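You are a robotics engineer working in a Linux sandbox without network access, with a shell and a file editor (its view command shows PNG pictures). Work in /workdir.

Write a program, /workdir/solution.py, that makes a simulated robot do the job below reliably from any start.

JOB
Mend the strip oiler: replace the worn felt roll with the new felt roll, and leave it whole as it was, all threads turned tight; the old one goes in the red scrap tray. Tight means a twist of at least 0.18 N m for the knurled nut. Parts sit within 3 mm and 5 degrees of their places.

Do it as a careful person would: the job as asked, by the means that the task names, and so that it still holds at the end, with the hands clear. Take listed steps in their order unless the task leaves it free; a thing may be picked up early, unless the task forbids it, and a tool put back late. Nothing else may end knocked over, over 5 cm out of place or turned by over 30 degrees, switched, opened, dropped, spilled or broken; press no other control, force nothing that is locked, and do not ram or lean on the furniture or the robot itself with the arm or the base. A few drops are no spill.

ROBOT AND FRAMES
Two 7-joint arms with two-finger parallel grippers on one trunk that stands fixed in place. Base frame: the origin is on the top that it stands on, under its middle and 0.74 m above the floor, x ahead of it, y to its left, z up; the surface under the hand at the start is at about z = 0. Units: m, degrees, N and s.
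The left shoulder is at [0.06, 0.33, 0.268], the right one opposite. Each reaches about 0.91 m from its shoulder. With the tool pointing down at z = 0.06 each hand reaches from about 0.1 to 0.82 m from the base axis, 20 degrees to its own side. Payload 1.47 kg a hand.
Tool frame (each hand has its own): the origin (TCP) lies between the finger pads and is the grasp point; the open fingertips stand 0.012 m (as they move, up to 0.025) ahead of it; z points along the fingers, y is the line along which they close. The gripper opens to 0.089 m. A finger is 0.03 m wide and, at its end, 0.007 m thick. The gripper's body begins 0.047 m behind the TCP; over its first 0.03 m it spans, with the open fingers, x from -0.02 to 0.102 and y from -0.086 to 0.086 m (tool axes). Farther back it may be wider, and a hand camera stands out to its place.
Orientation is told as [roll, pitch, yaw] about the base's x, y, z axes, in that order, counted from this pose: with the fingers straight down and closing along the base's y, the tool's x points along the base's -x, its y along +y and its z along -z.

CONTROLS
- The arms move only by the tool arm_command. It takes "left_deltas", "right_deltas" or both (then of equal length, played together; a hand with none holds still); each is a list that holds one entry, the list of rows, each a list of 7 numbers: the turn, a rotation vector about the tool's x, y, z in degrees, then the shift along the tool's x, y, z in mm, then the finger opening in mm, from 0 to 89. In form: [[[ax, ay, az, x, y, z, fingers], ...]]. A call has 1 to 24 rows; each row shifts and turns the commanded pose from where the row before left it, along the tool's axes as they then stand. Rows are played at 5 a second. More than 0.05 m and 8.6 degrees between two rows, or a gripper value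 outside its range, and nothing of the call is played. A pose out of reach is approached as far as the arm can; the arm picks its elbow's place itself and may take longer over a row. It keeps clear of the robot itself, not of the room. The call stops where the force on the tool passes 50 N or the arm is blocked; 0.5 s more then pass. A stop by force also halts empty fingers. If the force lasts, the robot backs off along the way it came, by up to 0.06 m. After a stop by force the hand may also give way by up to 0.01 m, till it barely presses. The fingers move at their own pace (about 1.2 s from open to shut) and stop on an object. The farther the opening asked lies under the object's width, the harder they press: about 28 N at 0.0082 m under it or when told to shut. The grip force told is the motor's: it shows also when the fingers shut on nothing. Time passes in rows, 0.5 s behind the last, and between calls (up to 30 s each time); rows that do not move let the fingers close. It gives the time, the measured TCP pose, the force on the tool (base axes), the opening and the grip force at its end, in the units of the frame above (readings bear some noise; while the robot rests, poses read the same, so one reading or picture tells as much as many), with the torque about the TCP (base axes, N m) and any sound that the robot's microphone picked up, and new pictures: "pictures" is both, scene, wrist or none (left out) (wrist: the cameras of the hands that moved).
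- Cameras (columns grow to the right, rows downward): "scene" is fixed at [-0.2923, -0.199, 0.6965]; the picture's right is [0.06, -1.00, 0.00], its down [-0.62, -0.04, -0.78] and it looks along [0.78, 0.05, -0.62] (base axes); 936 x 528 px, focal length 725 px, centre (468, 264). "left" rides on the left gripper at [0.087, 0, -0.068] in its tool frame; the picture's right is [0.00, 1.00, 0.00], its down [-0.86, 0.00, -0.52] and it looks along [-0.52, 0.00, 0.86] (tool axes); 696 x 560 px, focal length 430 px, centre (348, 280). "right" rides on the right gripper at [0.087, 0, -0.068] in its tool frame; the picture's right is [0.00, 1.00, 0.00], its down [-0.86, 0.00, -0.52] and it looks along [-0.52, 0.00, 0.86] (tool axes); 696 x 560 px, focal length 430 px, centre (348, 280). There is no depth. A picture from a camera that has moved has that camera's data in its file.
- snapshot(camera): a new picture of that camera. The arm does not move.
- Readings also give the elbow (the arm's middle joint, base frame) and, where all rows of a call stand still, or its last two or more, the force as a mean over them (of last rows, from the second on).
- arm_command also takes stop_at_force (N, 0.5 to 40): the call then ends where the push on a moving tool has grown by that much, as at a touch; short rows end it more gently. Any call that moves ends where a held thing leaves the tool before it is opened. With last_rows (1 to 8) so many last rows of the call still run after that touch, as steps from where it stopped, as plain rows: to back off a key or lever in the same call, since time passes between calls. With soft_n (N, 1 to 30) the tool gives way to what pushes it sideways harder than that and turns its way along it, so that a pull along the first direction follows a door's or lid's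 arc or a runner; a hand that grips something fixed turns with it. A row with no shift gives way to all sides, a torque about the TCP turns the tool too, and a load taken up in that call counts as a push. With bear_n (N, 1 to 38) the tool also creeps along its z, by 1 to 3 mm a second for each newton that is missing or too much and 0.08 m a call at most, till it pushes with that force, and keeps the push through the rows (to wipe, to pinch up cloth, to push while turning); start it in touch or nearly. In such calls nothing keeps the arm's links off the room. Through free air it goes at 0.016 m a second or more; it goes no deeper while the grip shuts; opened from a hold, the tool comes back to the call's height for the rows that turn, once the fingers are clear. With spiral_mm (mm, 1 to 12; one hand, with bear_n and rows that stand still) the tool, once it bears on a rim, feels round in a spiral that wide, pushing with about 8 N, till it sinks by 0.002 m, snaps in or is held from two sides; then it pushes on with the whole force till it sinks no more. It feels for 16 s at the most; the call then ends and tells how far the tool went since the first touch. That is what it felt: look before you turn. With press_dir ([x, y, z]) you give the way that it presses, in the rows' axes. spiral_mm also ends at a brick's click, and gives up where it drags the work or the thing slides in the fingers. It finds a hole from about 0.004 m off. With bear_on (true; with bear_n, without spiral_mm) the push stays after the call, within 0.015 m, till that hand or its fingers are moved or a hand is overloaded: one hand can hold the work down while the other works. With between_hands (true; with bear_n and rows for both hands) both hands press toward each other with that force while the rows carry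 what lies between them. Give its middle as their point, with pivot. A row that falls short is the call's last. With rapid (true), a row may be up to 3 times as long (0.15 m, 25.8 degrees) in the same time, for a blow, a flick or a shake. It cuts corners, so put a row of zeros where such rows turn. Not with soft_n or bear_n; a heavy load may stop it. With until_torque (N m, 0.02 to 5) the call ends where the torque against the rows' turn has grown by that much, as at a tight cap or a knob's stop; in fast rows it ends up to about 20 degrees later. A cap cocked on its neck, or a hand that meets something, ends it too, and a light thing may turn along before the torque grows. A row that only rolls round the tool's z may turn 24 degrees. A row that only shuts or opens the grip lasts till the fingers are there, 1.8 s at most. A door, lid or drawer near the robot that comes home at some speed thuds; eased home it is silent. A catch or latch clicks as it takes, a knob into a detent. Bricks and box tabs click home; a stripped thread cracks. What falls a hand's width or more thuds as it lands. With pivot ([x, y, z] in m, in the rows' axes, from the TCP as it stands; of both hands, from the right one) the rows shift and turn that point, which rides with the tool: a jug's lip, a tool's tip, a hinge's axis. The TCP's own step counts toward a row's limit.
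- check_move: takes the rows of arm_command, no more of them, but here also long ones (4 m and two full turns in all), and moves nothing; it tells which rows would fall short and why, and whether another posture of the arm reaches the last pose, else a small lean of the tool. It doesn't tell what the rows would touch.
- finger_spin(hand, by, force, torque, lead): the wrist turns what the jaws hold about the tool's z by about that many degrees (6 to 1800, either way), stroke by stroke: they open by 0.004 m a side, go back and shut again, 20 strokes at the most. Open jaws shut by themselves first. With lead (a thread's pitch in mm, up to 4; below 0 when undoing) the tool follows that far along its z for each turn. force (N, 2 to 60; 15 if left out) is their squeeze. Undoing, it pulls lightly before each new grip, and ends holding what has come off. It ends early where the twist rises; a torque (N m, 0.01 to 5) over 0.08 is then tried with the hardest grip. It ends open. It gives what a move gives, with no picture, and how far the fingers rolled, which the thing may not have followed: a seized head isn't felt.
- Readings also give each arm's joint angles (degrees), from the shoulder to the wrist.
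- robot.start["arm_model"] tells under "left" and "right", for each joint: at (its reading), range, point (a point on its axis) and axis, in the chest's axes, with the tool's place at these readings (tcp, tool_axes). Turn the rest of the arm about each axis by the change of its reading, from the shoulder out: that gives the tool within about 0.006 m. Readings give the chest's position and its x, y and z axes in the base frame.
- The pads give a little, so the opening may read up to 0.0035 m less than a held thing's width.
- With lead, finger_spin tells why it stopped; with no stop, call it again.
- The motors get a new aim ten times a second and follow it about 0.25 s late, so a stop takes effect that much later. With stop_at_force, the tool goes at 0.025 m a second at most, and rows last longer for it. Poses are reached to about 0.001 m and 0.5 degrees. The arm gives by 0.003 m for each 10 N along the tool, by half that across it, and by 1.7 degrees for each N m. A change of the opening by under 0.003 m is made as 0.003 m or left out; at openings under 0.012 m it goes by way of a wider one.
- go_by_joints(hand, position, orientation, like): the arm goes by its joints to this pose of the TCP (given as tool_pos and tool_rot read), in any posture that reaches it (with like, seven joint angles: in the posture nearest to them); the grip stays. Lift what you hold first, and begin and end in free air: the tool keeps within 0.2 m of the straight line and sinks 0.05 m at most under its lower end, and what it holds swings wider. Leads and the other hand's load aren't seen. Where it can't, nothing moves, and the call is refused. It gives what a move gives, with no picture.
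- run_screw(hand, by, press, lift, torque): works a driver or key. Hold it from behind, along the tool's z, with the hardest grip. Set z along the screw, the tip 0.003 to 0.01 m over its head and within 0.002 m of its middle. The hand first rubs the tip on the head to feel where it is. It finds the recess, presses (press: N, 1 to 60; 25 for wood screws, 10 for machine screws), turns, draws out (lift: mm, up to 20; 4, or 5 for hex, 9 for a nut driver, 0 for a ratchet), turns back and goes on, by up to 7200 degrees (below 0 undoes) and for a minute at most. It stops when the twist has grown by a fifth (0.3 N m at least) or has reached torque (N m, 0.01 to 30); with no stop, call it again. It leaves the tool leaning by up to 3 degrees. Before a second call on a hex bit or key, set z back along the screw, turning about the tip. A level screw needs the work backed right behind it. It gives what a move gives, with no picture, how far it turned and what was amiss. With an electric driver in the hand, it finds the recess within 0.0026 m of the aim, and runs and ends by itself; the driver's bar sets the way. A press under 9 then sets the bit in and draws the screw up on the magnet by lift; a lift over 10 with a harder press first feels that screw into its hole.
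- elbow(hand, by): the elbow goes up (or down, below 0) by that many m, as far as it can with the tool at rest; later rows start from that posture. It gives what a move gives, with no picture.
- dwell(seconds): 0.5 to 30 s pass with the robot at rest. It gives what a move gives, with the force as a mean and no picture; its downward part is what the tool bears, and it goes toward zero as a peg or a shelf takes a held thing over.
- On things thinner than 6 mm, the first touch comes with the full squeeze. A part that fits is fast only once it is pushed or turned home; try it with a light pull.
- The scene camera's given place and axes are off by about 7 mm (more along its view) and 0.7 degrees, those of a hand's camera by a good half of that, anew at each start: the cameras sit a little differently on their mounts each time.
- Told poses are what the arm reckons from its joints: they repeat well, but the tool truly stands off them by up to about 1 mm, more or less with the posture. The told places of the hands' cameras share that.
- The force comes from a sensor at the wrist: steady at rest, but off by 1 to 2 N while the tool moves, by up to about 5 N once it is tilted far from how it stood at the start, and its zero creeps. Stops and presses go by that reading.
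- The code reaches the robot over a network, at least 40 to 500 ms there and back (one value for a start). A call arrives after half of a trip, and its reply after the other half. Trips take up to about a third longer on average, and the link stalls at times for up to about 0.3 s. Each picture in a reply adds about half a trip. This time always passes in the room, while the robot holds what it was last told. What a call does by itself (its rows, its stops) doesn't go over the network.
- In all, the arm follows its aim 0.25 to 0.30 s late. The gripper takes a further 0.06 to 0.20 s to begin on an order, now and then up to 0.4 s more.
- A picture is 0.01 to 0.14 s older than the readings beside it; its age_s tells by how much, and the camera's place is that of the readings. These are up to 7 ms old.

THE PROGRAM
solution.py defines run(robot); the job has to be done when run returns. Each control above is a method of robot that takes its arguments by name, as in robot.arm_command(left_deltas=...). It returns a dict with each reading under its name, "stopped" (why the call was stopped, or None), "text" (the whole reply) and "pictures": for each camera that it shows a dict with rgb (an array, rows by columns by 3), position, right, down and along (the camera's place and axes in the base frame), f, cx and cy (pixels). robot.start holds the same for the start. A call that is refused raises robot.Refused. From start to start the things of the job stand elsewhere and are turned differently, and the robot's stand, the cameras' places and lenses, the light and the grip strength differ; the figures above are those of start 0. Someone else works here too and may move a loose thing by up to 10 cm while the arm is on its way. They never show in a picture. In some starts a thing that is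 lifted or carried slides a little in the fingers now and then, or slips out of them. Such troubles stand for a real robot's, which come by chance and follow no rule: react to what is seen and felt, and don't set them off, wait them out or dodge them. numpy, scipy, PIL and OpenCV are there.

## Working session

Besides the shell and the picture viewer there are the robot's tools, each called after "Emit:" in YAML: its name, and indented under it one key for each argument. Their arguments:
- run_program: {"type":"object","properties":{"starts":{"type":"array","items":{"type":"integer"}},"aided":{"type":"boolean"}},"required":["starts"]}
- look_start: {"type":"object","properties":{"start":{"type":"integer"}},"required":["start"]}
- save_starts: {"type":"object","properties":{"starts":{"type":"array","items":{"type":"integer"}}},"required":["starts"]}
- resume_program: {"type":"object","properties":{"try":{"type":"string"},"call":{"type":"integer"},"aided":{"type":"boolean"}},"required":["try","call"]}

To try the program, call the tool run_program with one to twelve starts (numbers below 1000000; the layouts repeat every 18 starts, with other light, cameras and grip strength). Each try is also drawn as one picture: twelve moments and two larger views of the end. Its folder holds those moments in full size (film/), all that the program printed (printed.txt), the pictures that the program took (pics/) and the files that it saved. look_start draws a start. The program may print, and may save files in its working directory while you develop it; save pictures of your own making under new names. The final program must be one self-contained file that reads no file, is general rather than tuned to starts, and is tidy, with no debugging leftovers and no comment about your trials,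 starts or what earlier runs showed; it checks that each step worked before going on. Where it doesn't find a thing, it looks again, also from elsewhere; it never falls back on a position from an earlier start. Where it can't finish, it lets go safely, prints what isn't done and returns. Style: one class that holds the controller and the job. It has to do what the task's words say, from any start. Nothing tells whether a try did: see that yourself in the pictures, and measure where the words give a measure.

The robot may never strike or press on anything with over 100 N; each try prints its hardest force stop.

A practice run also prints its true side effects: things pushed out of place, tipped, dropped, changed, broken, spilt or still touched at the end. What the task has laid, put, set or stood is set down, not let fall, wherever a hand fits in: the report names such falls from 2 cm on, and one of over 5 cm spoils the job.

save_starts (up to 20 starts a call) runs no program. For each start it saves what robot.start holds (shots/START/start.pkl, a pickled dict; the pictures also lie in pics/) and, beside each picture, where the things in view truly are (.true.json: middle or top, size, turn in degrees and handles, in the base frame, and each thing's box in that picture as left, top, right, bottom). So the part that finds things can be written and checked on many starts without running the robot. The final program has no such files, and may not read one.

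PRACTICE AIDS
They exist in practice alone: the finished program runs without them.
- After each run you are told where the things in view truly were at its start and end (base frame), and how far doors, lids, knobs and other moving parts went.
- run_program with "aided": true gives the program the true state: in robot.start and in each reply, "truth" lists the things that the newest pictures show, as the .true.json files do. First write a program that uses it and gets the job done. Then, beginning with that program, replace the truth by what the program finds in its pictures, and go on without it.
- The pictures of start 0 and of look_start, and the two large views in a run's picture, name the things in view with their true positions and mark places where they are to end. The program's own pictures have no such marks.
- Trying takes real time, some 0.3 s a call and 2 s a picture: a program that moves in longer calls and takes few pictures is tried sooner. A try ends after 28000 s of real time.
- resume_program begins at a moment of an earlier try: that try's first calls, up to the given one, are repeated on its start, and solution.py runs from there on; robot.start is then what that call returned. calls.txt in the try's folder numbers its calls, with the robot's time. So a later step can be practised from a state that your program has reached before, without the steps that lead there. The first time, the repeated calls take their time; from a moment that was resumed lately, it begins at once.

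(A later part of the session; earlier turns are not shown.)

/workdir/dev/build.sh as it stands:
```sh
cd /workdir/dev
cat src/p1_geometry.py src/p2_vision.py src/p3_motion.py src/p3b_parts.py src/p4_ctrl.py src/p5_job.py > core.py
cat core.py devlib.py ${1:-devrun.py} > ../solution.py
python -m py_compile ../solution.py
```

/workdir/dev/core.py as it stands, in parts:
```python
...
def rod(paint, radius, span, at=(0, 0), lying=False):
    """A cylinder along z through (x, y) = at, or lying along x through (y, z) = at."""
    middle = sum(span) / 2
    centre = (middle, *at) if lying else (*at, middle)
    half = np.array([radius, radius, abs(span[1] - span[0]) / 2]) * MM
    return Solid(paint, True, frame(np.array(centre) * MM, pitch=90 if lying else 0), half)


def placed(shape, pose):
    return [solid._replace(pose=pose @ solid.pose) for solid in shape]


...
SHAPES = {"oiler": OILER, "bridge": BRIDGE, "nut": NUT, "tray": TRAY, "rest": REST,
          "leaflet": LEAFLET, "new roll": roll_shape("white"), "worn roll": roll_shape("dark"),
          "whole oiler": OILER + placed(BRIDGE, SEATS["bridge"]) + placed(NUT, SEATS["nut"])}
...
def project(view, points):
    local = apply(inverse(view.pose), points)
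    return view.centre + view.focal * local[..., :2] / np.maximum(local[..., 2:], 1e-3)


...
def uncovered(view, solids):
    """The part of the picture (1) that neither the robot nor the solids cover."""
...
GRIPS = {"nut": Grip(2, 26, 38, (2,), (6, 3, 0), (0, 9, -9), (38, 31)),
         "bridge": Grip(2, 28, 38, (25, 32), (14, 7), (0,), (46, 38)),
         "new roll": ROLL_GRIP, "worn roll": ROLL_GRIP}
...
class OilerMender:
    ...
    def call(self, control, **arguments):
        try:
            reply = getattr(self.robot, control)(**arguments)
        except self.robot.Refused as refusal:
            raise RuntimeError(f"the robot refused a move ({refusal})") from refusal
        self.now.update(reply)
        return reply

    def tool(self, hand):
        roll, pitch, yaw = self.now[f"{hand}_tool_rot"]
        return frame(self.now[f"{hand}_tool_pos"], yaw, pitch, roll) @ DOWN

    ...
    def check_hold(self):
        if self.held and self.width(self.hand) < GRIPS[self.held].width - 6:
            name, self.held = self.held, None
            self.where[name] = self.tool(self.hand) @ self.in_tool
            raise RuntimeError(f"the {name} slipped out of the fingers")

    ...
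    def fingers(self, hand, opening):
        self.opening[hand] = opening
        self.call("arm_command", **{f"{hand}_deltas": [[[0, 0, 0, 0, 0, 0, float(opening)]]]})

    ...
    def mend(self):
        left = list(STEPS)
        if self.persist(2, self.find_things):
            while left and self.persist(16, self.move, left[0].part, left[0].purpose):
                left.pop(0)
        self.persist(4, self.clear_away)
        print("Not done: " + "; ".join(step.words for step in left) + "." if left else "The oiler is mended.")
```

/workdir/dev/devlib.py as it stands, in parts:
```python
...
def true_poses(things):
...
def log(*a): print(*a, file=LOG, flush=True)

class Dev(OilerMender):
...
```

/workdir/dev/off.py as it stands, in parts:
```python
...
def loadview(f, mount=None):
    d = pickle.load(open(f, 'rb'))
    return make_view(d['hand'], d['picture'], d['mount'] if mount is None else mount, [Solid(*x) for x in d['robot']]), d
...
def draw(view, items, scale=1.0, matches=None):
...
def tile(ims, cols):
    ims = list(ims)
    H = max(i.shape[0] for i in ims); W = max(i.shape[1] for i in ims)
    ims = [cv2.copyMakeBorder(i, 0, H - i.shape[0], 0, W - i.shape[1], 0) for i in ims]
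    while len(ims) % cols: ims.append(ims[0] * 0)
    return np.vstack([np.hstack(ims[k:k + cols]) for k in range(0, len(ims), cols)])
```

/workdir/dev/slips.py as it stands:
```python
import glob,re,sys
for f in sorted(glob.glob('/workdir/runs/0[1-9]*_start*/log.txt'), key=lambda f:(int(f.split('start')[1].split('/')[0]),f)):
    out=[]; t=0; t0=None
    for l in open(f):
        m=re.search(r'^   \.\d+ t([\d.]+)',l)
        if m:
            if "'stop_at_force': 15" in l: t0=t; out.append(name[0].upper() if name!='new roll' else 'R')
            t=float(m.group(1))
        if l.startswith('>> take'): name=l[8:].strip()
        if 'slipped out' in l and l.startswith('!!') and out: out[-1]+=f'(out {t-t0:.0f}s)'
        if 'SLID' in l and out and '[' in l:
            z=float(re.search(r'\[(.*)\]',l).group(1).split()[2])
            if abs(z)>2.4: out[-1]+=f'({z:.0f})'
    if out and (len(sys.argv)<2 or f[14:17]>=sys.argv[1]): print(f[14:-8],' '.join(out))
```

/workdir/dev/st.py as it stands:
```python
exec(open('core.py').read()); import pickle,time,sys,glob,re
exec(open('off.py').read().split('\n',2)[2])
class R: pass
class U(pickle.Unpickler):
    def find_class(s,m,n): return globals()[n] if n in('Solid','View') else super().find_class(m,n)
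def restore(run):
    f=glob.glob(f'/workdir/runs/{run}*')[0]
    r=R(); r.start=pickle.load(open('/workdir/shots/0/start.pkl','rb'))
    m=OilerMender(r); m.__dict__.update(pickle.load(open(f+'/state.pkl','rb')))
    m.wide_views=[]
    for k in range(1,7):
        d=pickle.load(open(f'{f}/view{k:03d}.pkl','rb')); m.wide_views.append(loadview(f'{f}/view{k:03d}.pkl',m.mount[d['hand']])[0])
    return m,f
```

```bash
cd /workdir/dev; python3 slips.py 019 | grep '(' ; grep -n -B24 -A16 "^!! the bridge did not" ../runs/025_start13/log.txt | cut -c1-260
```

```text
021_start4 N(out 8s)
021_start9 N B(out 5s) B W N B N
025_start9 N B(out 7s) W R B N(out 2s) N
023_start13 N B W R(out 4s) R B(3) N N N(out 2s)
025_start13 N(out 11s) N N B W R B N
023_start18 N B W R B N N(out 6s) N(out 8s) N N N N(-2)(3)
024_start18 N B(3) W R B(18) N(out 5s) N(out 2s) N N(out 5s) N N(out 2s) N N
025_start18 N B W R B(out 2s) B N
023_start19 N B W R B N N(4) N N(-3)
024_start20 N(3) B W R B N
023_start21 N B(3) W R B(3) N(8)(out 6s) N N N(out 2s) N(10) N N
024_start21 N B W R B N(out 6s)
025_start21 N B(3) W R B N(out 5s) N
024_start22 N B(4) W R B(3) N
023_start26 N(out 3s) N(3) B(out 7s) B W R B N N(10)(out 13s)
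025_start26 N B W R B N(out 2s) N N N
025_start31 N B(4)(19) W R B N
025_start32 N B(4) W R B N
025_start34 N B W R B(5) N
725->> see_in_hand
726-   .357 view 53
727-      HELD bridge true-model in tool [-0.8  0.9  0.2] tilt 0 model tilt 0.1
728-      fit bridge v1 sup 0.89 n172 at [316.5 -76.2 140.7] yaw -43.2 moved [ 0.7 -0.1  0.5] [-0.4 -0.3 -0.1]
729-      fit bridge v1 sup 0.90 n173 at [316.5 -76.2 140.7] yaw -43.2 moved [ 0.7 -0.1  6.5] [-0.4 -0.3 -0.1]
730-      fit bridge v1 sup 0.89 n173 at [316.5 -76.2 140.7] yaw -43.2 moved [ 0.7 -0.1 12.5] [-0.4 -0.3 -0.1]
731-      fit bridge v1 sup 0.90 n173 at [316.5 -76.2 140.7] yaw -43.2 moved [ 0.7 -0.1 18.5] [-0.4 -0.3 -0.1]
732->> lower seat
733-   .358 t733.0 arm_co r n24 {'stop_at_force': 4.0} [0.3163, -0.076, 0.1578] [0.0, 0.1, -42.8] F [-0.1, -0.4, -1.1] M [0.05, -0.01, 0.01] w 0.0284 27.3 q [52, -16, -7, 145, -2, 50, -91] stopped in row 11 (right hand): the force on the tool changed by as muc
734->> press_down 20
735-   .359 t737.7 arm_co r n20 {'bear_n': 5, 'press_dir': [-0.001745328365898309, -0.0, 0.9999984769132876], 'soft_n': 2} [0.3161, -0.0758, 0.1558] [0.0, -1.9, -43.6] F [-1.1, 0.0, 3.0] M [-0.08, -0.15, -0.01] w 0.0284 28.5 q [51, -15, -6, 146, -4, 50, -88]  
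736->> press_down 3
737-   .360 t754.5 arm_co r n3 {'bear_n': 5, 'press_dir': [0.033155178388526274, 1.734723475976807e-18, 0.9994502159417572], 'spiral_mm': 4} [0.3134, -0.0766, 0.1548] [0.0, -1.7, -43.1] F [0.2, -1.9, 4.0] M [0.02, -0.03, -0.03] w 0.0281 28.1 q [51, -16, -5, 14
738->> press_down 20
739-   .361 t759.2 arm_co r n20 {'bear_n': 5, 'press_dir': [0.02966624408511076, -1.734723475976807e-18, 0.9995598601193841], 'soft_n': 2} [0.313, -0.0766, 0.1548] [0.4, -1.9, -43.5] F [-0.3, -1.1, 3.7] M [0.16, 0.13, 0.06] w 0.0281 27.7 q [51, -16, -5, 146, -
740->> press_down 3
741-   .362 t776.0 arm_co r n3 {'bear_n': 5, 'press_dir': [0.03315517838852627, -0.006977422112343289, 0.9994258600450017], 'spiral_mm': 4} [0.3127, -0.0762, 0.1545] [0.2, -2.1, -41.9] F [-0.2, -0.6, 3.7] M [0.15, 0.08, -0.01] w 0.0281 27.9 q [50, -16, -4, 146
742->> press_down 20
743-   .363 t780.6 arm_co r n20 {'bear_n': 5, 'press_dir': [0.036643708706556276, -0.0034883070720167254, 0.9993223055281014], 'soft_n': 2} [0.3127, -0.076, 0.1545] [0.2, -2.1, -42.9] F [-0.6, -1.2, 3.6] M [0.11, 0.1, 0.05] w 0.0281 27.8 q [50, -16, -4, 146, -
744->> press_down 3
745-   .364 t797.5 arm_co r n3 {'bear_n': 5, 'press_dir': [0.03664370870655628, -0.0034883070720167254, 0.9993223055281015], 'spiral_mm': 4} [0.3134, -0.0767, 0.1541] [0.3, -1.8, -43.1] F [-0.6, 1.4, 3.2] M [0.09, -0.07, 0.02] w 0.0281 28.0 q [50, -16, -4, 146
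746->> press_down 20
747-   .365 t802.1 arm_co r n20 {'bear_n': 5, 'press_dir': [0.0314107590781283, -0.005233380199341562, 0.999492859377107], 'soft_n': 2} [0.3133, -0.0772, 0.1541] [0.3, -1.8, -42.6] F [-0.7, -1.1, 3.6] M [0.09, 0.04, 0.04] w 0.0281 27.9 q [50, -16, -4, 146, -4,
748-   HEIGHT bridge seat False 23.6
749:!! the bridge did not come to rest in its place
750-   .366 t803.8 arm_co r n5  [0.3134, -0.0782, 0.1976] [0.3, -1.8, -42.6] F [-0.2, -0.3, -1.6] M [0.05, -0.03, 0.0] w 0.0281 27.6 q [49, -20, -3, 142, -4, 58, -89]  
751->> move bridge seat 1
752->> put seat
753-   .368 t804.8 arm_co r n1  [0.317, -0.0759, 0.1966] [-0.3, 0.0, -43.3] F [-0.4, -0.4, -1.4] M [0.06, -0.07, 0.0] w 0.0281 27.7 q [50, -19, -4, 141, -2, 58, -91]  
754-   .369 t805.6 arm_co r n1  [0.316, -0.0756, 0.1746] [0.1, 0.3, -43.3] F [-0.3, -0.6, -1.0] M [0.07, -0.05, 0.0] w 0.0281 27.6 q [49, -17, -5, 144, -1, 53, -91]  
755->> see_in_hand
756-   .370 view 54
757-      HELD bridge true-model in tool [-2.   0.4  2.1] tilt 1 model tilt 0.3
758-      fit bridge v1 sup 0.92 n168 at [317.2 -76.8 137.1] yaw -32.3 moved [ 1.9 -1.  -2. ] [-1.  -1.2 10.8]
759-      fit bridge v1 sup 0.92 n168 at [317.2 -76.8 137.1] yaw -32.3 moved [ 1.9 -1.   4. ] [-1.  -1.2 10.8]
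760-      fit bridge v1 sup 0.78 n151 at [316.9 -76.6 137.3] yaw -32.3 moved [ 1.6 -0.9 10.2] [-0.9 -1.2 10.8]
761-      fit bridge v1 sup 0.49 n182 at [316.4 -76.6 141.1] yaw -32.4 moved [ 1.2 -0.8 20. ] [-14.2 -16.   10.3]
762-   SLID bridge [-2.1  0.6  2. ] 11.0
763->> lower seat
764-   .371 t807.1 arm_co r n2  [0.3151, -0.0757, 0.1767] [-0.2, 1.5, -53.9] F [0.0, -0.3, -1.1] M [0.03, 0.01, 0.0] w 0.0281 28.1 q [48, -18, -4, 144, 0, 54, -82]  
765-   .372 t808.0 arm_co r n1  [0.3151, -0.0757, 0.1771] [-0.2, 1.5, -53.8] F [-0.1, -0.2, -1.2] M [0.02, -0.01, 0.0] w 0.0281 27.7 q [48, -18, -4, 144, 0, 54, -82]  
```

```bash
cd /workdir/dev; cat > devrun.py <<'EOF'

def run(robot):
    m = Dev(robot)
    try:
        m.mend()
    finally:
        pickle.dump({k: v for k, v in m.__dict__.items() if k not in ('robot', 'wide_views', 'spoilt_spots')}, open('state.pkl', 'wb'))
EOF
cat > drops.py <<'EOF'

class Dropper(Dev):
    CHANCE = {'worn roll': .9, 'new roll': .8, 'bridge': .4, 'nut': .25}
    def __init__(s, robot):
        super().__init__(robot)
        s.dice = np.random.default_rng(int(robot.start['pictures']['scene']['rgb'].sum()) % 100000 + int(time.time()) % 1000)
        s.due = False
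    def move(s, name, purpose, attempt):
        if attempt == 0: s.due = s.dice.random() < s.CHANCE[name]
        return super().move(name, purpose, attempt)
    def go_along(s, hand, legs):
        if legs and s.held and s.due and hand == s.hand:
            s.due = False
            poses = sum(legs, []); k = int(s.dice.integers(0, len(poses) + 1))
            if k: super().go_along(hand, [poses[:k]])
            log('!! STAGED DROP', s.held, k, len(poses), ((s.tool(hand) @ s.in_tool)[:3, 3] * 1e3).round())
            s.fingers(hand, GRIPS[s.held].width + 8); s.call('dwell', seconds=0.6); s.fingers(hand, 0)
            s.check_hold()
            legs = [poses[k:]] if k < len(poses) else [poses[-1:]]
        return super().go_along(hand, legs)

def run(robot):
    m = Dropper(robot)
    try:
        m.mend()
    finally:
        pickle.dump({k: v for k, v in m.__dict__.items() if k not in ('robot', 'wide_views', 'spoilt_spots', 'dice')}, open('state.pkl', 'wb'))
EOF
sh build.sh drops.py
```

```text
(no output)
```

Emit:
run_program:
  starts: [0,1,2,3,5,6,7,8,10,11]
  aided: true

```text
start 0: the program ran to its end; ended at 1569 s after 688 calls; force stops 0; side effects: so worn was dropped, not set down; picture: runs/026_start0/film.png
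truly, at the start (base frame, m): new felt roll middle [0.257, 0.056, 0.018], turned -131.0 degrees; oiler bridge middle [0.284, -0.087, 0.114], turned -45.0 degrees; knurled nut middle [0.32, -0.122, 0.108], turned -45.0 degrees; worn felt roll middle [0.284, -0.087, 0.069], turned -45.0 degrees; scrap top [0.513, -0.261, 0.004], turned -50.0 degrees; leaflet middle [0.454, 0.081, 0.133], turned -45.0 degrees; red scrap tray middle [0.513, -0.261, 0.015], turned -50.0 degrees; roll rest middle [0.115, 0.055, 0.017], turned -45.0 degrees
truly, at the end (base frame, m): new felt roll middle [0.257, 0.056, 0.018], turned -131.0 degrees; oiler bridge middle [0.345, -0.427, 0.024], turned 135.0 degrees; knurled nut middle [0.343, -0.267, 0.008], turned -46.0 degrees; worn felt roll middle [0.513, -0.261, 0.022], turned 128.0 degrees; scrap top [0.513, -0.261, 0.004], turned -50.0 degrees
Trouble: the bridge slipped out of the fingers.
Trouble: the worn roll slipped out of the fingers.
Trouble: neither hand can get at the worn roll.
Trouble: the worn roll is not to be seen.
Trouble: the worn roll is not to be seen.
Trouble: neither hand can get at the worn roll.
Trouble: neither hand can get at the worn roll.
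Trouble: neither hand can get at the worn roll.
Trouble: neither hand can get at the worn roll.
Trouble: neither hand can get at the worn roll.
Trouble: neither hand can get at the worn roll.
Trouble: neither hand can get at the worn roll.
Trouble: neither hand can get at the worn roll.
Trouble: neither hand can get at the worn roll.
Trouble: neither hand can get at the worn roll.
Trouble: neither hand can get at the worn roll.
Trouble: neither hand can get at the worn roll.
Not done: put the worn roll in the scrap tray; fit the new roll; put the bridge back; screw the nut on tight.

start 1: the program ran to its end; ended at 1244 s after 497 calls; force stops 0; side effects: so worn was dropped, not set down; picture: runs/026_start1/film.png
truly, at the start (base frame, m): new felt roll middle [0.498, 0.097, 0.018], turned 38.0 degrees; oiler bridge middle [0.43, 0.137, 0.114], turned -148.0 degrees; knurled nut middle [0.388, 0.11, 0.108], turned -148.0 degrees; worn felt roll middle [0.43, 0.137, 0.069], turned -148.0 degrees; scrap top [0.214, 0.124, 0.004], turned -177.0 degrees; leaflet middle [0.517, -0.065, 0.133], turned -151.0 degrees; roll rest middle [0.606, 0.27, 0.017], turned -148.0 degrees; red scrap tray middle [0.214, 0.124, 0.015], turned -177.0 degrees
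truly, at the end (base frame, m): new felt roll middle [0.498, 0.097, 0.018], turned 38.0 degrees; oiler bridge middle [0.49, 0.397, 0.024], turned -148.0 degrees; knurled nut middle [0.387, 0.283, 0.008], turned 127.0 degrees; worn felt roll middle [0.31, 0.129, 0.018], turned -86.0 degrees; scrap top [0.216, 0.125, 0.004], turned -176.0 degrees
Trouble: the nut slipped out of the fingers.
Trouble: the worn roll slipped out of the fingers.
Trouble: the fingers missed the worn roll.
Trouble: the fingers missed the worn roll.
Trouble: neither hand can get at the worn roll.
Trouble: neither hand can get at the worn roll.
Trouble: neither hand can get at the worn roll.
Trouble: neither hand can get at the worn roll.
Trouble: neither hand can get at the worn roll.
Trouble: neither hand can get at the worn roll.
Trouble: neither hand can get at the worn roll.
Trouble: neither hand can get at the worn roll.
Trouble: neither hand can get at the worn roll.
Trouble: neither hand can get at the worn roll.
Trouble: neither hand can get at the worn roll.
Trouble: neither hand can get at the worn roll.
Trouble: neither hand can get at the worn roll.
Not done: put the worn roll in the scrap tray; fit the new roll; put the bridge back; screw the nut on tight.

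start 2: the program ran to its end; ended at 1303 s after 522 calls; force stops 0; side effects: none; picture: runs/026_start2/film.png
truly, at the start (base frame, m): new felt roll middle [0.494, 0.131, 0.018], turned -116.0 degrees; oiler bridge middle [0.52, 0.051, 0.114], turned -168.0 degrees; knurled nut middle [0.471, 0.041, 0.108], turned -168.0 degrees; worn felt roll middle [0.52, 0.051, 0.069], turned -168.0 degrees; scrap top [0.297, 0.009, 0.004], turned -173.0 degrees; leaflet middle [0.621, -0.143, 0.133], turned -168.0 degrees; red scrap tray middle [0.297, 0.009, 0.015], turned -173.0 degrees
truly, at the end (base frame, m): new felt roll middle [0.521, 0.051, 0.069], turned -168.0 degrees; oiler bridge middle [0.521, 0.051, 0.114], turned -168.0 degrees; knurled nut middle [0.471, 0.041, 0.108], turned 48.0 degrees; worn felt roll middle [0.295, 0.013, 0.022], turned 7.0 degrees; scrap top [0.282, 0.004, 0.004], turned -177.0 degrees
Trouble: the nut slipped out of the fingers.
Trouble: the worn roll slipped out of the fingers.
Trouble: neither hand can get at the worn roll.
Trouble: neither hand can get at the worn roll.
Trouble: neither hand can get at the worn roll.
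Trouble: neither hand can get at the worn roll.
Trouble: the new roll slipped out of the fingers.
Trouble: the nut slipped out of the fingers.
Trouble: the nut slipped out of the fingers.
The oiler is mended.

start 3: the program ran to its end; ended at 817 s after 307 calls; force stops 0; side effects: none; picture: runs/026_start3/film.png
truly, at the start (base frame, m): new felt roll middle [0.499, -0.205, 0.018], turned -16.0 degrees; oiler bridge middle [0.508, -0.084, 0.114], turned 176.0 degrees; knurled nut middle [0.458, -0.08, 0.108], turned 176.0 degrees; worn felt roll middle [0.508, -0.084, 0.069], turned 176.0 degrees; scrap top [0.41, 0.032, 0.004], turned -145.0 degrees; red scrap tray middle [0.41, 0.032, 0.015], turned -145.0 degrees; leaflet middle [0.603, -0.333, 0.133], turned 176.0 degrees
truly, at the end (base frame, m): new felt roll middle [0.508, -0.084, 0.069], turned -4.0 degrees; oiler bridge middle [0.508, -0.084, 0.114], turned 176.0 degrees; knurled nut middle [0.458, -0.08, 0.108], turned -103.0 degrees; worn felt roll middle [0.412, 0.033, 0.022], turned -145.0 degrees; scrap top [0.41, 0.032, 0.004], turned -145.0 degrees; leaflet middle [0.603, -0.334, 0.133], turned 176.0 degrees
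Trouble: the bridge slipped out of the fingers.
Trouble: the worn roll slipped out of the fingers.
Trouble: the new roll slipped out of the fingers.
The oiler is mended.

start 5: the program ran to its end; ended at 943 s after 457 calls; force stops 0; side effects: none; picture: runs/026_start5/film.png
truly, at the start (base frame, m): new felt roll middle [0.235, 0.011, 0.018], turned -98.0 degrees; oiler bridge middle [0.351, -0.175, 0.114], turned -41.0 degrees; knurled nut middle [0.389, -0.207, 0.108], turned -41.0 degrees; worn felt roll middle [0.351, -0.175, 0.069], turned -41.0 degrees; scrap top [0.392, -0.408, 0.004], turned -53.0 degrees; leaflet middle [0.491, 0.011, 0.133], turned -42.0 degrees; red scrap tray middle [0.392, -0.408, 0.015], turned -53.0 degrees; roll rest middle [0.171, -0.047, 0.017], turned -41.0 degrees
truly, at the end (base frame, m): new felt roll middle [0.351, -0.175, 0.069], turned -41.0 degrees; oiler bridge middle [0.351, -0.175, 0.114], turned -41.0 degrees; knurled nut middle [0.389, -0.207, 0.108], turned -48.0 degrees; worn felt roll middle [0.389, -0.409, 0.022], turned -53.0 degrees; scrap top [0.392, -0.408, 0.004], turned -53.0 degrees; red scrap tray middle [0.392, -0.408, 0.015], turned -53.0 degrees
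Trouble: the worn roll slipped out of the fingers.
Trouble: the new roll has moved.
Trouble: the new roll slipped out of the fingers.
Trouble: the bridge slipped out of the fingers.
The oiler is mended.

start 6: the program ran to its end; ended at 1066 s after 486 calls; force stops 0; side effects: so worn was dropped, not set down; picture: runs/026_start6/film.png
truly, at the start (base frame, m): new felt roll middle [0.247, -0.269, 0.018], turned -24.0 degrees; oiler bridge middle [0.31, -0.092, 0.114], turned -47.0 degrees; knurled nut middle [0.344, -0.128, 0.108], turned -47.0 degrees; worn felt roll middle [0.31, -0.092, 0.069], turned -47.0 degrees; scrap top [0.413, -0.298, 0.004], turned -73.0 degrees; leaflet middle [0.486, 0.036, 0.133], turned -47.0 degrees; red scrap tray middle [0.413, -0.298, 0.015], turned -73.0 degrees
truly, at the end (base frame, m): new felt roll middle [0.309, -0.092, 0.069], turned -47.0 degrees; oiler bridge middle [0.309, -0.092, 0.114], turned -47.0 degrees; knurled nut middle [0.344, -0.128, 0.108], turned 140.0 degrees; worn felt roll middle [0.414, -0.3, 0.022], turned -71.0 degrees; scrap top [0.413, -0.298, 0.004], turned -73.0 degrees; red scrap tray middle [0.413, -0.298, 0.015], turned -73.0 degrees
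Trouble: the nut slipped out of the fingers.
Trouble: the bridge slipped out of the fingers.
Trouble: the worn roll slipped out of the fingers.
Trouble: the new roll slipped out of the fingers.
Trouble: the new roll has moved.
Trouble: the bridge slipped out of the fingers.
The oiler is mended.

start 7: the program ran to its end; ended at 963 s after 320 calls; force stops 0; side effects: so worn was dropped, not set down; picture: runs/026_start7/film.png
truly, at the start (base frame, m): new felt roll middle [0.338, -0.008, 0.018], turned 23.0 degrees; oiler bridge middle [0.393, -0.134, 0.114], turned -33.0 degrees; knurled nut middle [0.435, -0.161, 0.108], turned -33.0 degrees; worn felt roll middle [0.393, -0.134, 0.069], turned -33.0 degrees; scrap top [0.581, -0.327, 0.004], turned -14.0 degrees; leaflet middle [0.542, 0.061, 0.133], turned -33.0 degrees; red scrap tray middle [0.581, -0.327, 0.015], turned -14.0 degrees; roll rest middle [0.198, -0.032, 0.017], turned -33.0 degrees
truly, at the end (base frame, m): new felt roll middle [0.394, -0.134, 0.069], turned 147.0 degrees; oiler bridge middle [0.393, -0.134, 0.114], turned -33.0 degrees; knurled nut middle [0.435, -0.161, 0.108], turned -85.0 degrees; worn felt roll middle [0.581, -0.326, 0.022], turned -110.0 degrees; scrap top [0.581, -0.327, 0.004], turned -14.0 degrees
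Trouble: the worn roll slipped out of the fingers.
Trouble: the new roll slipped out of the fingers.
The oiler is mended.

start 8: the program ran to its end; ended at 1010 s after 457 calls; force stops 0; side effects: none; picture: runs/026_start8/film.png
truly, at the start (base frame, m): new felt roll middle [0.191, -0.038, 0.023], turned 15.0 degrees; oiler bridge middle [0.406, -0.137, 0.114], turned -40.0 degrees; knurled nut middle [0.444, -0.169, 0.108], turned -40.0 degrees; worn felt roll middle [0.406, -0.137, 0.069], turned -40.0 degrees; scrap top [0.496, -0.305, 0.004], turned -57.0 degrees; leaflet middle [0.582, -0.064, 0.133], turned -46.0 degrees; red scrap tray middle [0.496, -0.305, 0.015], turned -57.0 degrees; roll rest middle [0.131, -0.044, 0.017], turned -69.0 degrees
truly, at the end (base frame, m): new felt roll middle [0.406, -0.137, 0.069], turned 140.0 degrees; oiler bridge middle [0.406, -0.137, 0.114], turned -40.0 degrees; knurled nut middle [0.444, -0.169, 0.108], turned 62.0 degrees; worn felt roll middle [0.496, -0.307, 0.022], turned 123.0 degrees; scrap top [0.496, -0.305, 0.004], turned -57.0 degrees
Trouble: the worn roll slipped out of the fingers.
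Trouble: the new roll slipped out of the fingers.
Trouble: the bridge slipped out of the fingers.
Trouble: the bridge has moved.
Trouble: the bridge slipped out of the fingers.
Trouble: the nut slipped out of the fingers.
The oiler is mended.

start 10: the program ran to its end; ended at 893 s after 310 calls; force stops 0; side effects: so worn was dropped, not set down; picture: runs/026_start10/film.png
truly, at the start (base frame, m): new felt roll middle [0.579, 0.092, 0.018], turned -86.0 degrees; oiler bridge middle [0.517, -0.008, 0.114], turned -175.0 degrees; knurled nut middle [0.467, -0.013, 0.108], turned -175.0 degrees; worn felt roll middle [0.517, -0.008, 0.069], turned -175.0 degrees; leaflet middle [0.616, -0.163, 0.133], turned -166.0 degrees; red scrap tray middle [0.234, 0.019, 0.015], turned -176.0 degrees
truly, at the end (base frame, m): new felt roll middle [0.517, -0.008, 0.069], turned -175.0 degrees; oiler bridge middle [0.517, -0.008, 0.114], turned -175.0 degrees; knurled nut middle [0.467, -0.013, 0.108], turned 15.0 degrees; worn felt roll middle [0.234, 0.018, 0.022], turned 5.0 degrees; scrap top [0.234, 0.019, 0.004], turned -176.0 degrees
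Trouble: the worn roll slipped out of the fingers.
The oiler is mended.

start 11: the program ran to its end; ended at 1036 s after 293 calls; force stops 0; side effects: so worn was dropped, not set down; picture: runs/026_start11/film.png
truly, at the start (base frame, m): new felt roll middle [0.216, -0.109, 0.018], turned 146.0 degrees; oiler bridge middle [0.359, -0.12, 0.114], turned -36.0 degrees; knurled nut middle [0.399, -0.15, 0.108], turned -36.0 degrees; worn felt roll middle [0.359, -0.12, 0.069], turned -36.0 degrees; scrap top [0.597, -0.232, 0.004], turned -20.0 degrees; leaflet middle [0.389, 0.061, 0.133], turned -32.0 degrees; red scrap tray middle [0.597, -0.232, 0.015], turned -20.0 degrees
truly, at the end (base frame, m): new felt roll middle [0.216, -0.109, 0.018], turned 146.0 degrees; oiler bridge middle [0.499, -0.401, 0.024], turned 144.0 degrees; knurled nut middle [0.38, -0.3, 0.008], turned -34.0 degrees; worn felt roll middle [0.423, -0.084, 0.019], turned -35.0 degrees; scrap top [0.597, -0.232, 0.004], turned -20.0 degrees
Trouble: the worn roll slipped out of the fingers.
Trouble: neither hand can get at the worn roll.
Trouble: neither hand can get at the worn roll.
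Trouble: neither hand can get at the worn roll.
Trouble: neither hand can get at the worn roll.
Trouble: neither hand can get at the worn roll.
Trouble: neither hand can get at the worn roll.
Trouble: neither hand can get at the worn roll.
Trouble: neither hand can get at the worn roll.
Trouble: neither hand can get at the worn roll.
Trouble: neither hand can get at the worn roll.
Trouble: neither hand can get at the worn roll.
Trouble: neither hand can get at the worn roll.
Trouble: neither hand can get at the worn roll.
Trouble: neither hand can get at the worn roll.
Trouble: neither hand can get at the worn roll.
Not done: put the worn roll in the scrap tray; fit the new roll; put the bridge back; screw the nut on tight.
```

```bash
cd /workdir/dev; for s in 0 1 2 11; do echo == $s; grep -E "^!!|LOCATED worn|TRUTH worn|PLAN|TRUTH red" ../runs/026_start$s/log.txt | sed -n '/STAGED DROP worn/,$p' | head -24 | cut -c1-130; done
```

```text
== 0
!! STAGED DROP worn roll 30 33 [ 512. -262.  149.]
!! the worn roll slipped out of the fingers
   LOCATED worn roll err [-228.2  174.4   10.8] tilt 1 3
   PLAN right [] 10.2 s
   PLAN left [] 10.0 s
   PLAN right [] 10.6 s
   PLAN left [] 10.7 s
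!! neither hand can get at the worn roll
!! the worn roll is not to be seen
!! the worn roll is not to be seen
   LOCATED worn roll err [-228.7  174.2   10.2] tilt 0 3
   PLAN right [] 10.1 s
   PLAN left [] 9.9 s
   PLAN right [] 10.1 s
   PLAN left [] 9.8 s
!! neither hand can get at the worn roll
   LOCATED worn roll err [-228.4  174.2   10.2] tilt 0 3
   PLAN right [] 10.1 s
   PLAN left [] 9.8 s
   PLAN right [] 10.4 s
   PLAN left [] 9.9 s
!! neither hand can get at the worn roll
   LOCATED worn roll err [-228.5  174.1   10.2] tilt 0 3
   PLAN right [] 9.6 s
== 1
!! STAGED DROP worn roll 14 29 [321. 131. 176.]
!! the worn roll slipped out of the fingers
   LOCATED worn roll err [-0.1  0.3  1.8] tilt 0 39
   PLAN left [(0.1, 0.24), (0.05, 0.24)] 8.6 s
   PLAN right [(0.1, 0.24), (0.02, 0.32)] 8.5 s
!! the fingers missed the worn roll
   LOCATED worn roll err [-0.   0.4  1.8] tilt 0 35
   PLAN left [(0.12, 0.24), (0.07, 0.24)] 7.6 s
   PLAN right [(0.12, 0.24), (0.02, 0.35)] 7.5 s
!! the fingers missed the worn roll
   LOCATED worn roll err [-0.2  0.8 -0.1] tilt 0 24
   PLAN left [] 6.2 s
   PLAN right [] 6.2 s
   PLAN left [] 6.2 s
   PLAN right [] 6.4 s
!! neither hand can get at the worn roll
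   LOCATED worn roll err [-0.2  0.9 -0.1] tilt 0 24
   PLAN left [] 6.2 s
   PLAN right [] 6.0 s
   PLAN left [] 5.9 s
   PLAN right [] 6.0 s
!! neither hand can get at the worn roll
   LOCATED worn roll err [-0.2  0.7 -0.1] tilt 0 24
   PLAN left [] 6.0 s
== 2
!! STAGED DROP worn roll 11 34 [453.  40. 175.]
      TRUTH red scrap tray [0.282, 0.005, 0.015] -177.0 0
!! the worn roll slipped out of the fingers
   LOCATED worn roll err [ 0.1  0.8 -0.1] tilt 0 161
   PLAN left [] 7.2 s
   PLAN right [] 6.6 s
   PLAN left [] 7.1 s
   PLAN right [] 6.9 s
!! neither hand can get at the worn roll
   LOCATED worn roll err [ 0.2  0.9 -0.1] tilt 0 161
   PLAN left [] 7.8 s
   PLAN right [] 7.2 s
   PLAN left [] 7.6 s
   PLAN right [] 6.9 s
!! neither hand can get at the worn roll
   LOCATED worn roll err [ 0.4  1.  -0.1] tilt 0 161
   PLAN left [] 7.1 s
   PLAN right [] 6.7 s
   PLAN left [] 6.9 s
   PLAN right [] 6.5 s
!! neither hand can get at the worn roll
   LOCATED worn roll err [ 0.1  0.8 -0.1] tilt 0 161
   PLAN left [] 7.6 s
   PLAN right [] 6.4 s
== 11
!! STAGED DROP worn roll 4 18 [ 381. -131.  176.]
!! the worn roll slipped out of the fingers
   LOCATED worn roll err [ 0.  -0.  -1.1] tilt 0 116
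   PLAN right [] 7.6 s
   PLAN left [] 5.9 s
   PLAN right [] 8.4 s
   PLAN left [] 6.1 s
!! neither hand can get at the worn roll
   LOCATED worn roll err [-0.4  0.1 -1.1] tilt 0 116
   PLAN right [] 7.8 s
   PLAN left [] 5.8 s
   PLAN right [] 7.9 s
   PLAN left [] 6.2 s
!! neither hand can get at the worn roll
   LOCATED worn roll err [-0.5  0.2 -1.1] tilt 0 116
   PLAN right [] 7.8 s
   PLAN left [] 5.8 s
   PLAN right [] 7.3 s
   PLAN left [] 5.4 s
!! neither hand can get at the worn roll
   LOCATED worn roll err [-0.2  0.2 -1.1] tilt 0 116
   PLAN right [] 7.8 s
   PLAN left [] 6.0 s
   PLAN right [] 8.1 s
```

```bash
cd /workdir/dev; for s in 0 1 2 11; do echo == $s; sed -n '/STAGED DROP worn/,$p' ../runs/026_start$s/log.txt | grep -E " view |^>> (locate|survey|take)" | head -30 | awk '{printf "%s ", $NF}'; echo; done
```

```text
== 0
roll 22 23 24 survey 25 26 27 28 29 30 31 32 33 34 survey 35 36 37 38 39 40 41 42 43 44 roll 45 46 47 
== 1
roll 39 40 41 roll 42 roll 43 44 45 roll 46 roll 47 48 49 roll 50 51 52 roll 53 54 55 roll 56 57 58 roll 59 
== 2
roll 18 19 20 21 22 23 24 roll 25 26 27 roll 28 29 30 roll 31 32 33 roll 34 35 36 roll 37 38 39 roll 40 
== 11
roll 17 18 19 20 21 22 23 roll 24 25 26 roll 27 28 29 roll 30 31 32 roll 33 34 35 roll 36 37 38 roll 39 
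```

```bash
cd /workdir/dev; cat > v2.py <<'EOF'
exec(open('st.py').read())
# v2.py name run:view ...   crops centred on the truth
NAMES = {'nut': 'knurled nut', 'bridge': 'oiler bridge', 'new roll': 'new felt roll', 'worn roll': 'worn felt roll', 'tray': 'red scrap tray'}
name=sys.argv[1]; ims=[]
for a in sys.argv[2:]:
    run,k=a.split(':'); v,d=loadview(f'/workdir/runs/{run}/view{int(k):03d}.pkl')
    c=project(v,np.array(d['truth'][NAMES[name]]['centre'])).astype(int); R=150
    def crop(im):
        im=cv2.copyMakeBorder(im,R,R,R,R,0); return im[c[1]:(c[1]+2*R),c[0]:(c[0]+2*R)]
    ims.append(crop(draw(v,[],1)))
    ims.append(crop(cv2.cvtColor((v.paints[SHAPES[name][0].paint]*255).astype(np.uint8),cv2.COLOR_GRAY2BGR)))
cv2.imwrite('/workdir/view/v1.png',tile(ims[0::2]+ims[1::2],len(ims)//2))
EOF
python3 v2.py "worn roll" 026_start0:23 026_start1:40 026_start1:48 026_start2:22 026_start11:21
```

```text
(no output)
```

View /workdir/view/v1.png

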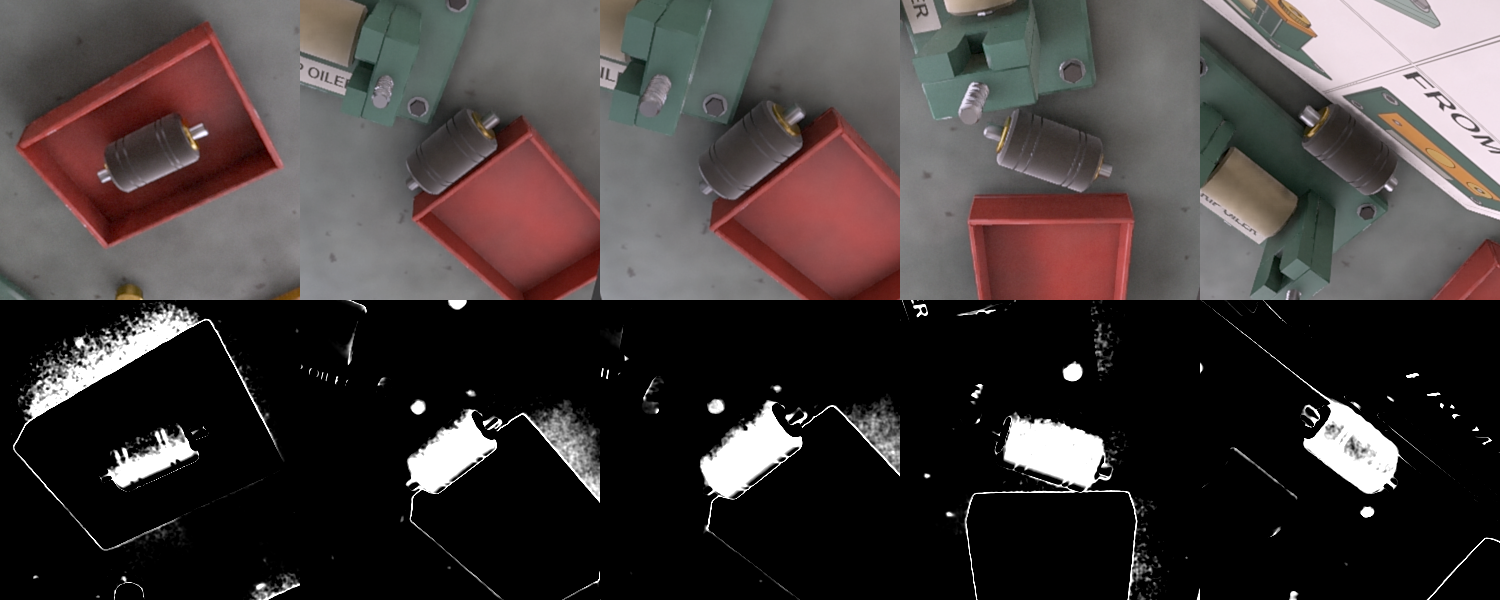

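```bash
cd /workdir/dev; grep -B4 "^!! the fingers missed" ../runs/026_start1/log.txt | cut -c1-220; grep -h "fit worn roll v1" ../runs/02[45]_start*/log.txt | awk '{print $6}' | sort -n | paste -sd' '
cat > t24.py <<'EOF'
exec(open('st.py').read())
for run in sorted(glob.glob('/workdir/runs/02[456]_start*')):
    L=open(run+'/log.txt').read().split('\n'); out=[]
    for name in ('worn roll','new roll'):
        ks=[int(L[i-1].split()[-1]) for i,l in enumerate(L) if l.startswith(f'      fit {name} v') and ' view ' in L[i-1]]
        if not ks: continue
        k=ks[0 if name=='worn roll' else min(1,len(ks)-1)]
        v,d=loadview(f'{run}/view{k:03d}.pkl'); P=true_poses(d['truth'])
        if name not in P: continue
        sol=placed([rod('x',15,(-24,24),lying=True)],P[name])
        m=(uncovered(v._replace(robot=[]),sol)==0)&(uncovered(v,[])>0); m=cv2.erode(m.astype(np.uint8),np.ones((5,5)))>0
        if m.sum()<50: continue
        red,light,blue=np.moveaxis(np.log(cv2.GaussianBlur(v.colour,(0,0),.9)+.03),-1,0)
        out.append(f"{name[0]}{k} L{np.percentile(light[m],[5,50,95]).round(2)} R{np.percentile((red-light)[m],[5,95]).round(2)} p{v.paints[SHAPES[name][0].paint][m].mean():.2f}")
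    print(run[14:17],run[23:],' | '.join(out))
EOF
python3 t24.py
```

```text
   .265 t620.1 arm_co l n1  [0.296, 0.1282, 0.0824] [-8.2, 0.1, 94.3] F [-0.4, -0.1, -0.7] M [0.01, -0.07, 0.0] w 0.0525 0.1 q [175, 29, -124, 163, 33, 33, -65]  
   .266 t624.0 arm_co l n16 {'stop_at_force': 4.0} [0.3028, 0.1285, 0.0386] [-8.2, 0.1, 94.3] F [-0.4, -0.1, -0.5] M [0.01, -0.06, 0.0] w 0.0525 0.1 q [156, 20, -103, 163, 37, 21, -68]  
   .267 t624.9 arm_co l n1  [0.3026, 0.1288, 0.0383] [-7.8, -0.2, 94.3] F [-0.6, 0.0, -0.4] M [-0.01, -0.09, -0.01] w 0.0525 0.0 q [155, 20, -102, 163, 37, 21, -67]  
   .268 t630.6 arm_co l n1  [0.3023, 0.1289, 0.0382] [-7.5, -0.2, 94.3] F [-0.3, -0.2, 0.7] M [0.01, 0.05, -0.03] w 0.0409 27.9 q [155, 20, -102, 163, 37, 22, -68]  
!! the fingers missed the worn roll
--
   .296 view 46
      fit worn roll v1 sup 0.88 n111 at [306.  129.   19.8] yaw 95.7 moved [-1.  -0.3  0. ] [ 0.  -0.   1.6]
   .297 t686.8 arm_co l n15 {'stop_at_force': 4.0} [0.3045, 0.1291, 0.038] [-7.9, 0.2, 94.0] F [-0.5, -0.2, -0.7] M [0.02, -0.09, 0.0] w 0.0522 0.0 q [155, 20, -102, 163, 38, 21, -69]  
   .298 t692.5 arm_co l n1  [0.3045, 0.1291, 0.0382] [-7.5, 0.2, 94.0] F [-0.5, 0.4, -0.9] M [-0.18, 0.18, 0.0] w 0.0409 28.5 q [155, 20, -102, 163, 38, 21, -69]  
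!! the fingers missed the worn roll
0.63 0.67 0.70 0.70 0.71 0.71 0.74 0.76 0.77 0.77 0.77 0.78 0.78 0.78 0.82 0.83 0.84 0.88 0.90 0.93
024 18 w18 L[-1.4  -0.66 -0.32] R[0.09 0.35] p0.90 | n23 L[0.02 0.39 0.59] R[0.12 0.18] p0.95
024 20 w18 L[-0.82 -0.58 -0.18] R[0.09 0.37] p0.88 | n23 L[-0.34  0.37  0.57] R[0.11 0.28] p0.89
024 21 w18 L[-1.2 -0.8 -0.4] R[0.09 0.34] p0.92 | n23 L[-0.13  0.41  0.48] R[0.1  0.21] p0.94
024 22 w18 L[-1.4  -0.93 -0.24] R[0.09 0.34] p0.89 | n23 L[-0.31  0.3   0.63] R[0.11 0.29] p0.90
024 23 w18 L[-0.84 -0.63 -0.15] R[0.09 0.36] p0.88 | n23 L[-0.4   0.34  0.45] R[0.11 0.29] p0.91
024 24 w18 L[-0.94 -0.65 -0.07] R[0.09 0.3 ] p0.88 | n23 L[-0.61  0.    0.61] R[0.11 0.32] p0.69
024 25 w18 L[-0.81 -0.63 -0.25] R[0.09 0.24] p0.93 | n23 L[-0.19  0.35  0.55] R[0.11 0.29] p0.93
024 26 w18 L[-1.27 -0.73 -0.25] R[0.08 0.36] p0.88 | n23 L[0.09 0.33 0.57] R[0.12 0.15] p0.96
024 28 w18 L[-1.11 -0.69  0.04] R[0.1  0.32] p0.82 | n22 L[0.07 0.44 0.7 ] R[0.12 0.28] p0.92
024 29 w18 L[-0.72 -0.51 -0.06] R[0.12 0.33] p0.85 | n23 L[-0.29  0.27  0.76] R[0.12 0.31] p0.84
025 13 w40 L[-1.27 -0.82 -0.1 ] R[0.07 0.35] p0.84 | n44 L[-0.39  0.41  0.61] R[0.1  0.27] p0.91
025 18 w18 L[-1.39 -0.66 -0.31] R[0.09 0.35] p0.90 | n23 L[0.14 0.37 0.58] R[0.12 0.16] p0.96
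025 21 w18 L[-1.22 -0.82 -0.4 ] R[0.09 0.33] p0.92 | n23 L[-0.26  0.38  0.49] R[0.1  0.25] p0.91
025 26 w18 L[-0.92 -0.65 -0.17] R[0.09 0.35] p0.89 | n23 L[0.08 0.31 0.57] R[0.12 0.16] p0.96
025 30 w18 L[-1.05 -0.76 -0.09] R[0.09 0.32] p0.88 | n25 L[-1.14  0.18  0.54] R[-0.25  0.15] p0.82
025 31 w19 L[-1.38 -0.82 -0.23] R[0.09 0.38] p0.84 | n24 L[-0.21  0.46  0.54] R[0.11 0.28] p0.93
025 32 w18 L[-1.12 -0.72 -0.08] R[0.09 0.31] p0.87 | n23 L[-0.23  0.19  0.64] R[0.11 0.28] p0.89
025 33 w18 L[-1.15 -0.66  0.  ] R[0.09 0.35] p0.79 | n22 L[-0.18  0.43  0.64] R[0.13 0.31] p0.91
025 34 w18 L[-1.21 -0.7  -0.34] R[0.09 0.38] p0.90 | n23 L[-0.34  0.26  0.44] R[0.09 0.26] p0.91
025 9 w19 L[-1.08 -0.75 -0.09] R[0.11 0.35] p0.87 | n24 L[-0.39  0.3   0.62] R[0.11 0.28] p0.90
026 0 w24 L[-0.89 -0.6  -0.05] R[0.12 0.4 ] p0.83
026 1 w41 L[-1.19 -0.96 -0.35] R[0.08 0.16] p0.96
026 10 w19 L[-1.25 -0.9  -0.06] R[0.1  0.28] p0.86 | n22 L[0.09 0.45 0.72] R[0.12 0.27] p0.92
026 11 w19 L[-1.33 -1.06 -0.68] R[0.12 0.29] p0.92
026 2 w20 L[-0.89 -0.66 -0.07] R[0.11 0.21] p0.88 | n63 L[-0.1   0.41  0.65] R[0.11 0.27] p0.90
026 3 w20 L[-0.78 -0.69 -0.48] R[0.11 0.17] p1.00 | n24 L[-0.01  0.5   0.66] R[0.08 0.25] p0.93
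026 5 w19 L[-1.46 -0.76 -0.09] R[-0.21  0.2 ] p0.86 | n26 L[-0.45  0.38  0.54] R[-0.    0.21] p0.80
026 6 w29 L[-1.47 -0.82 -0.13] R[0.09 0.43] p0.81 | n43 L[-0.59  0.01  0.63] R[0.11 0.31] p0.67
026 7 w19 L[-1.4  -0.6  -0.32] R[0.1 0.5] p0.87 | n23 L[-0.31  0.39  0.54] R[0.12 0.32] p0.90
026 8 w19 L[-1.44 -0.84 -0.27] R[-0.23  0.19] p0.88 | n26 L[0.14 0.35 0.56] R[0.12 0.16] p0.97
```

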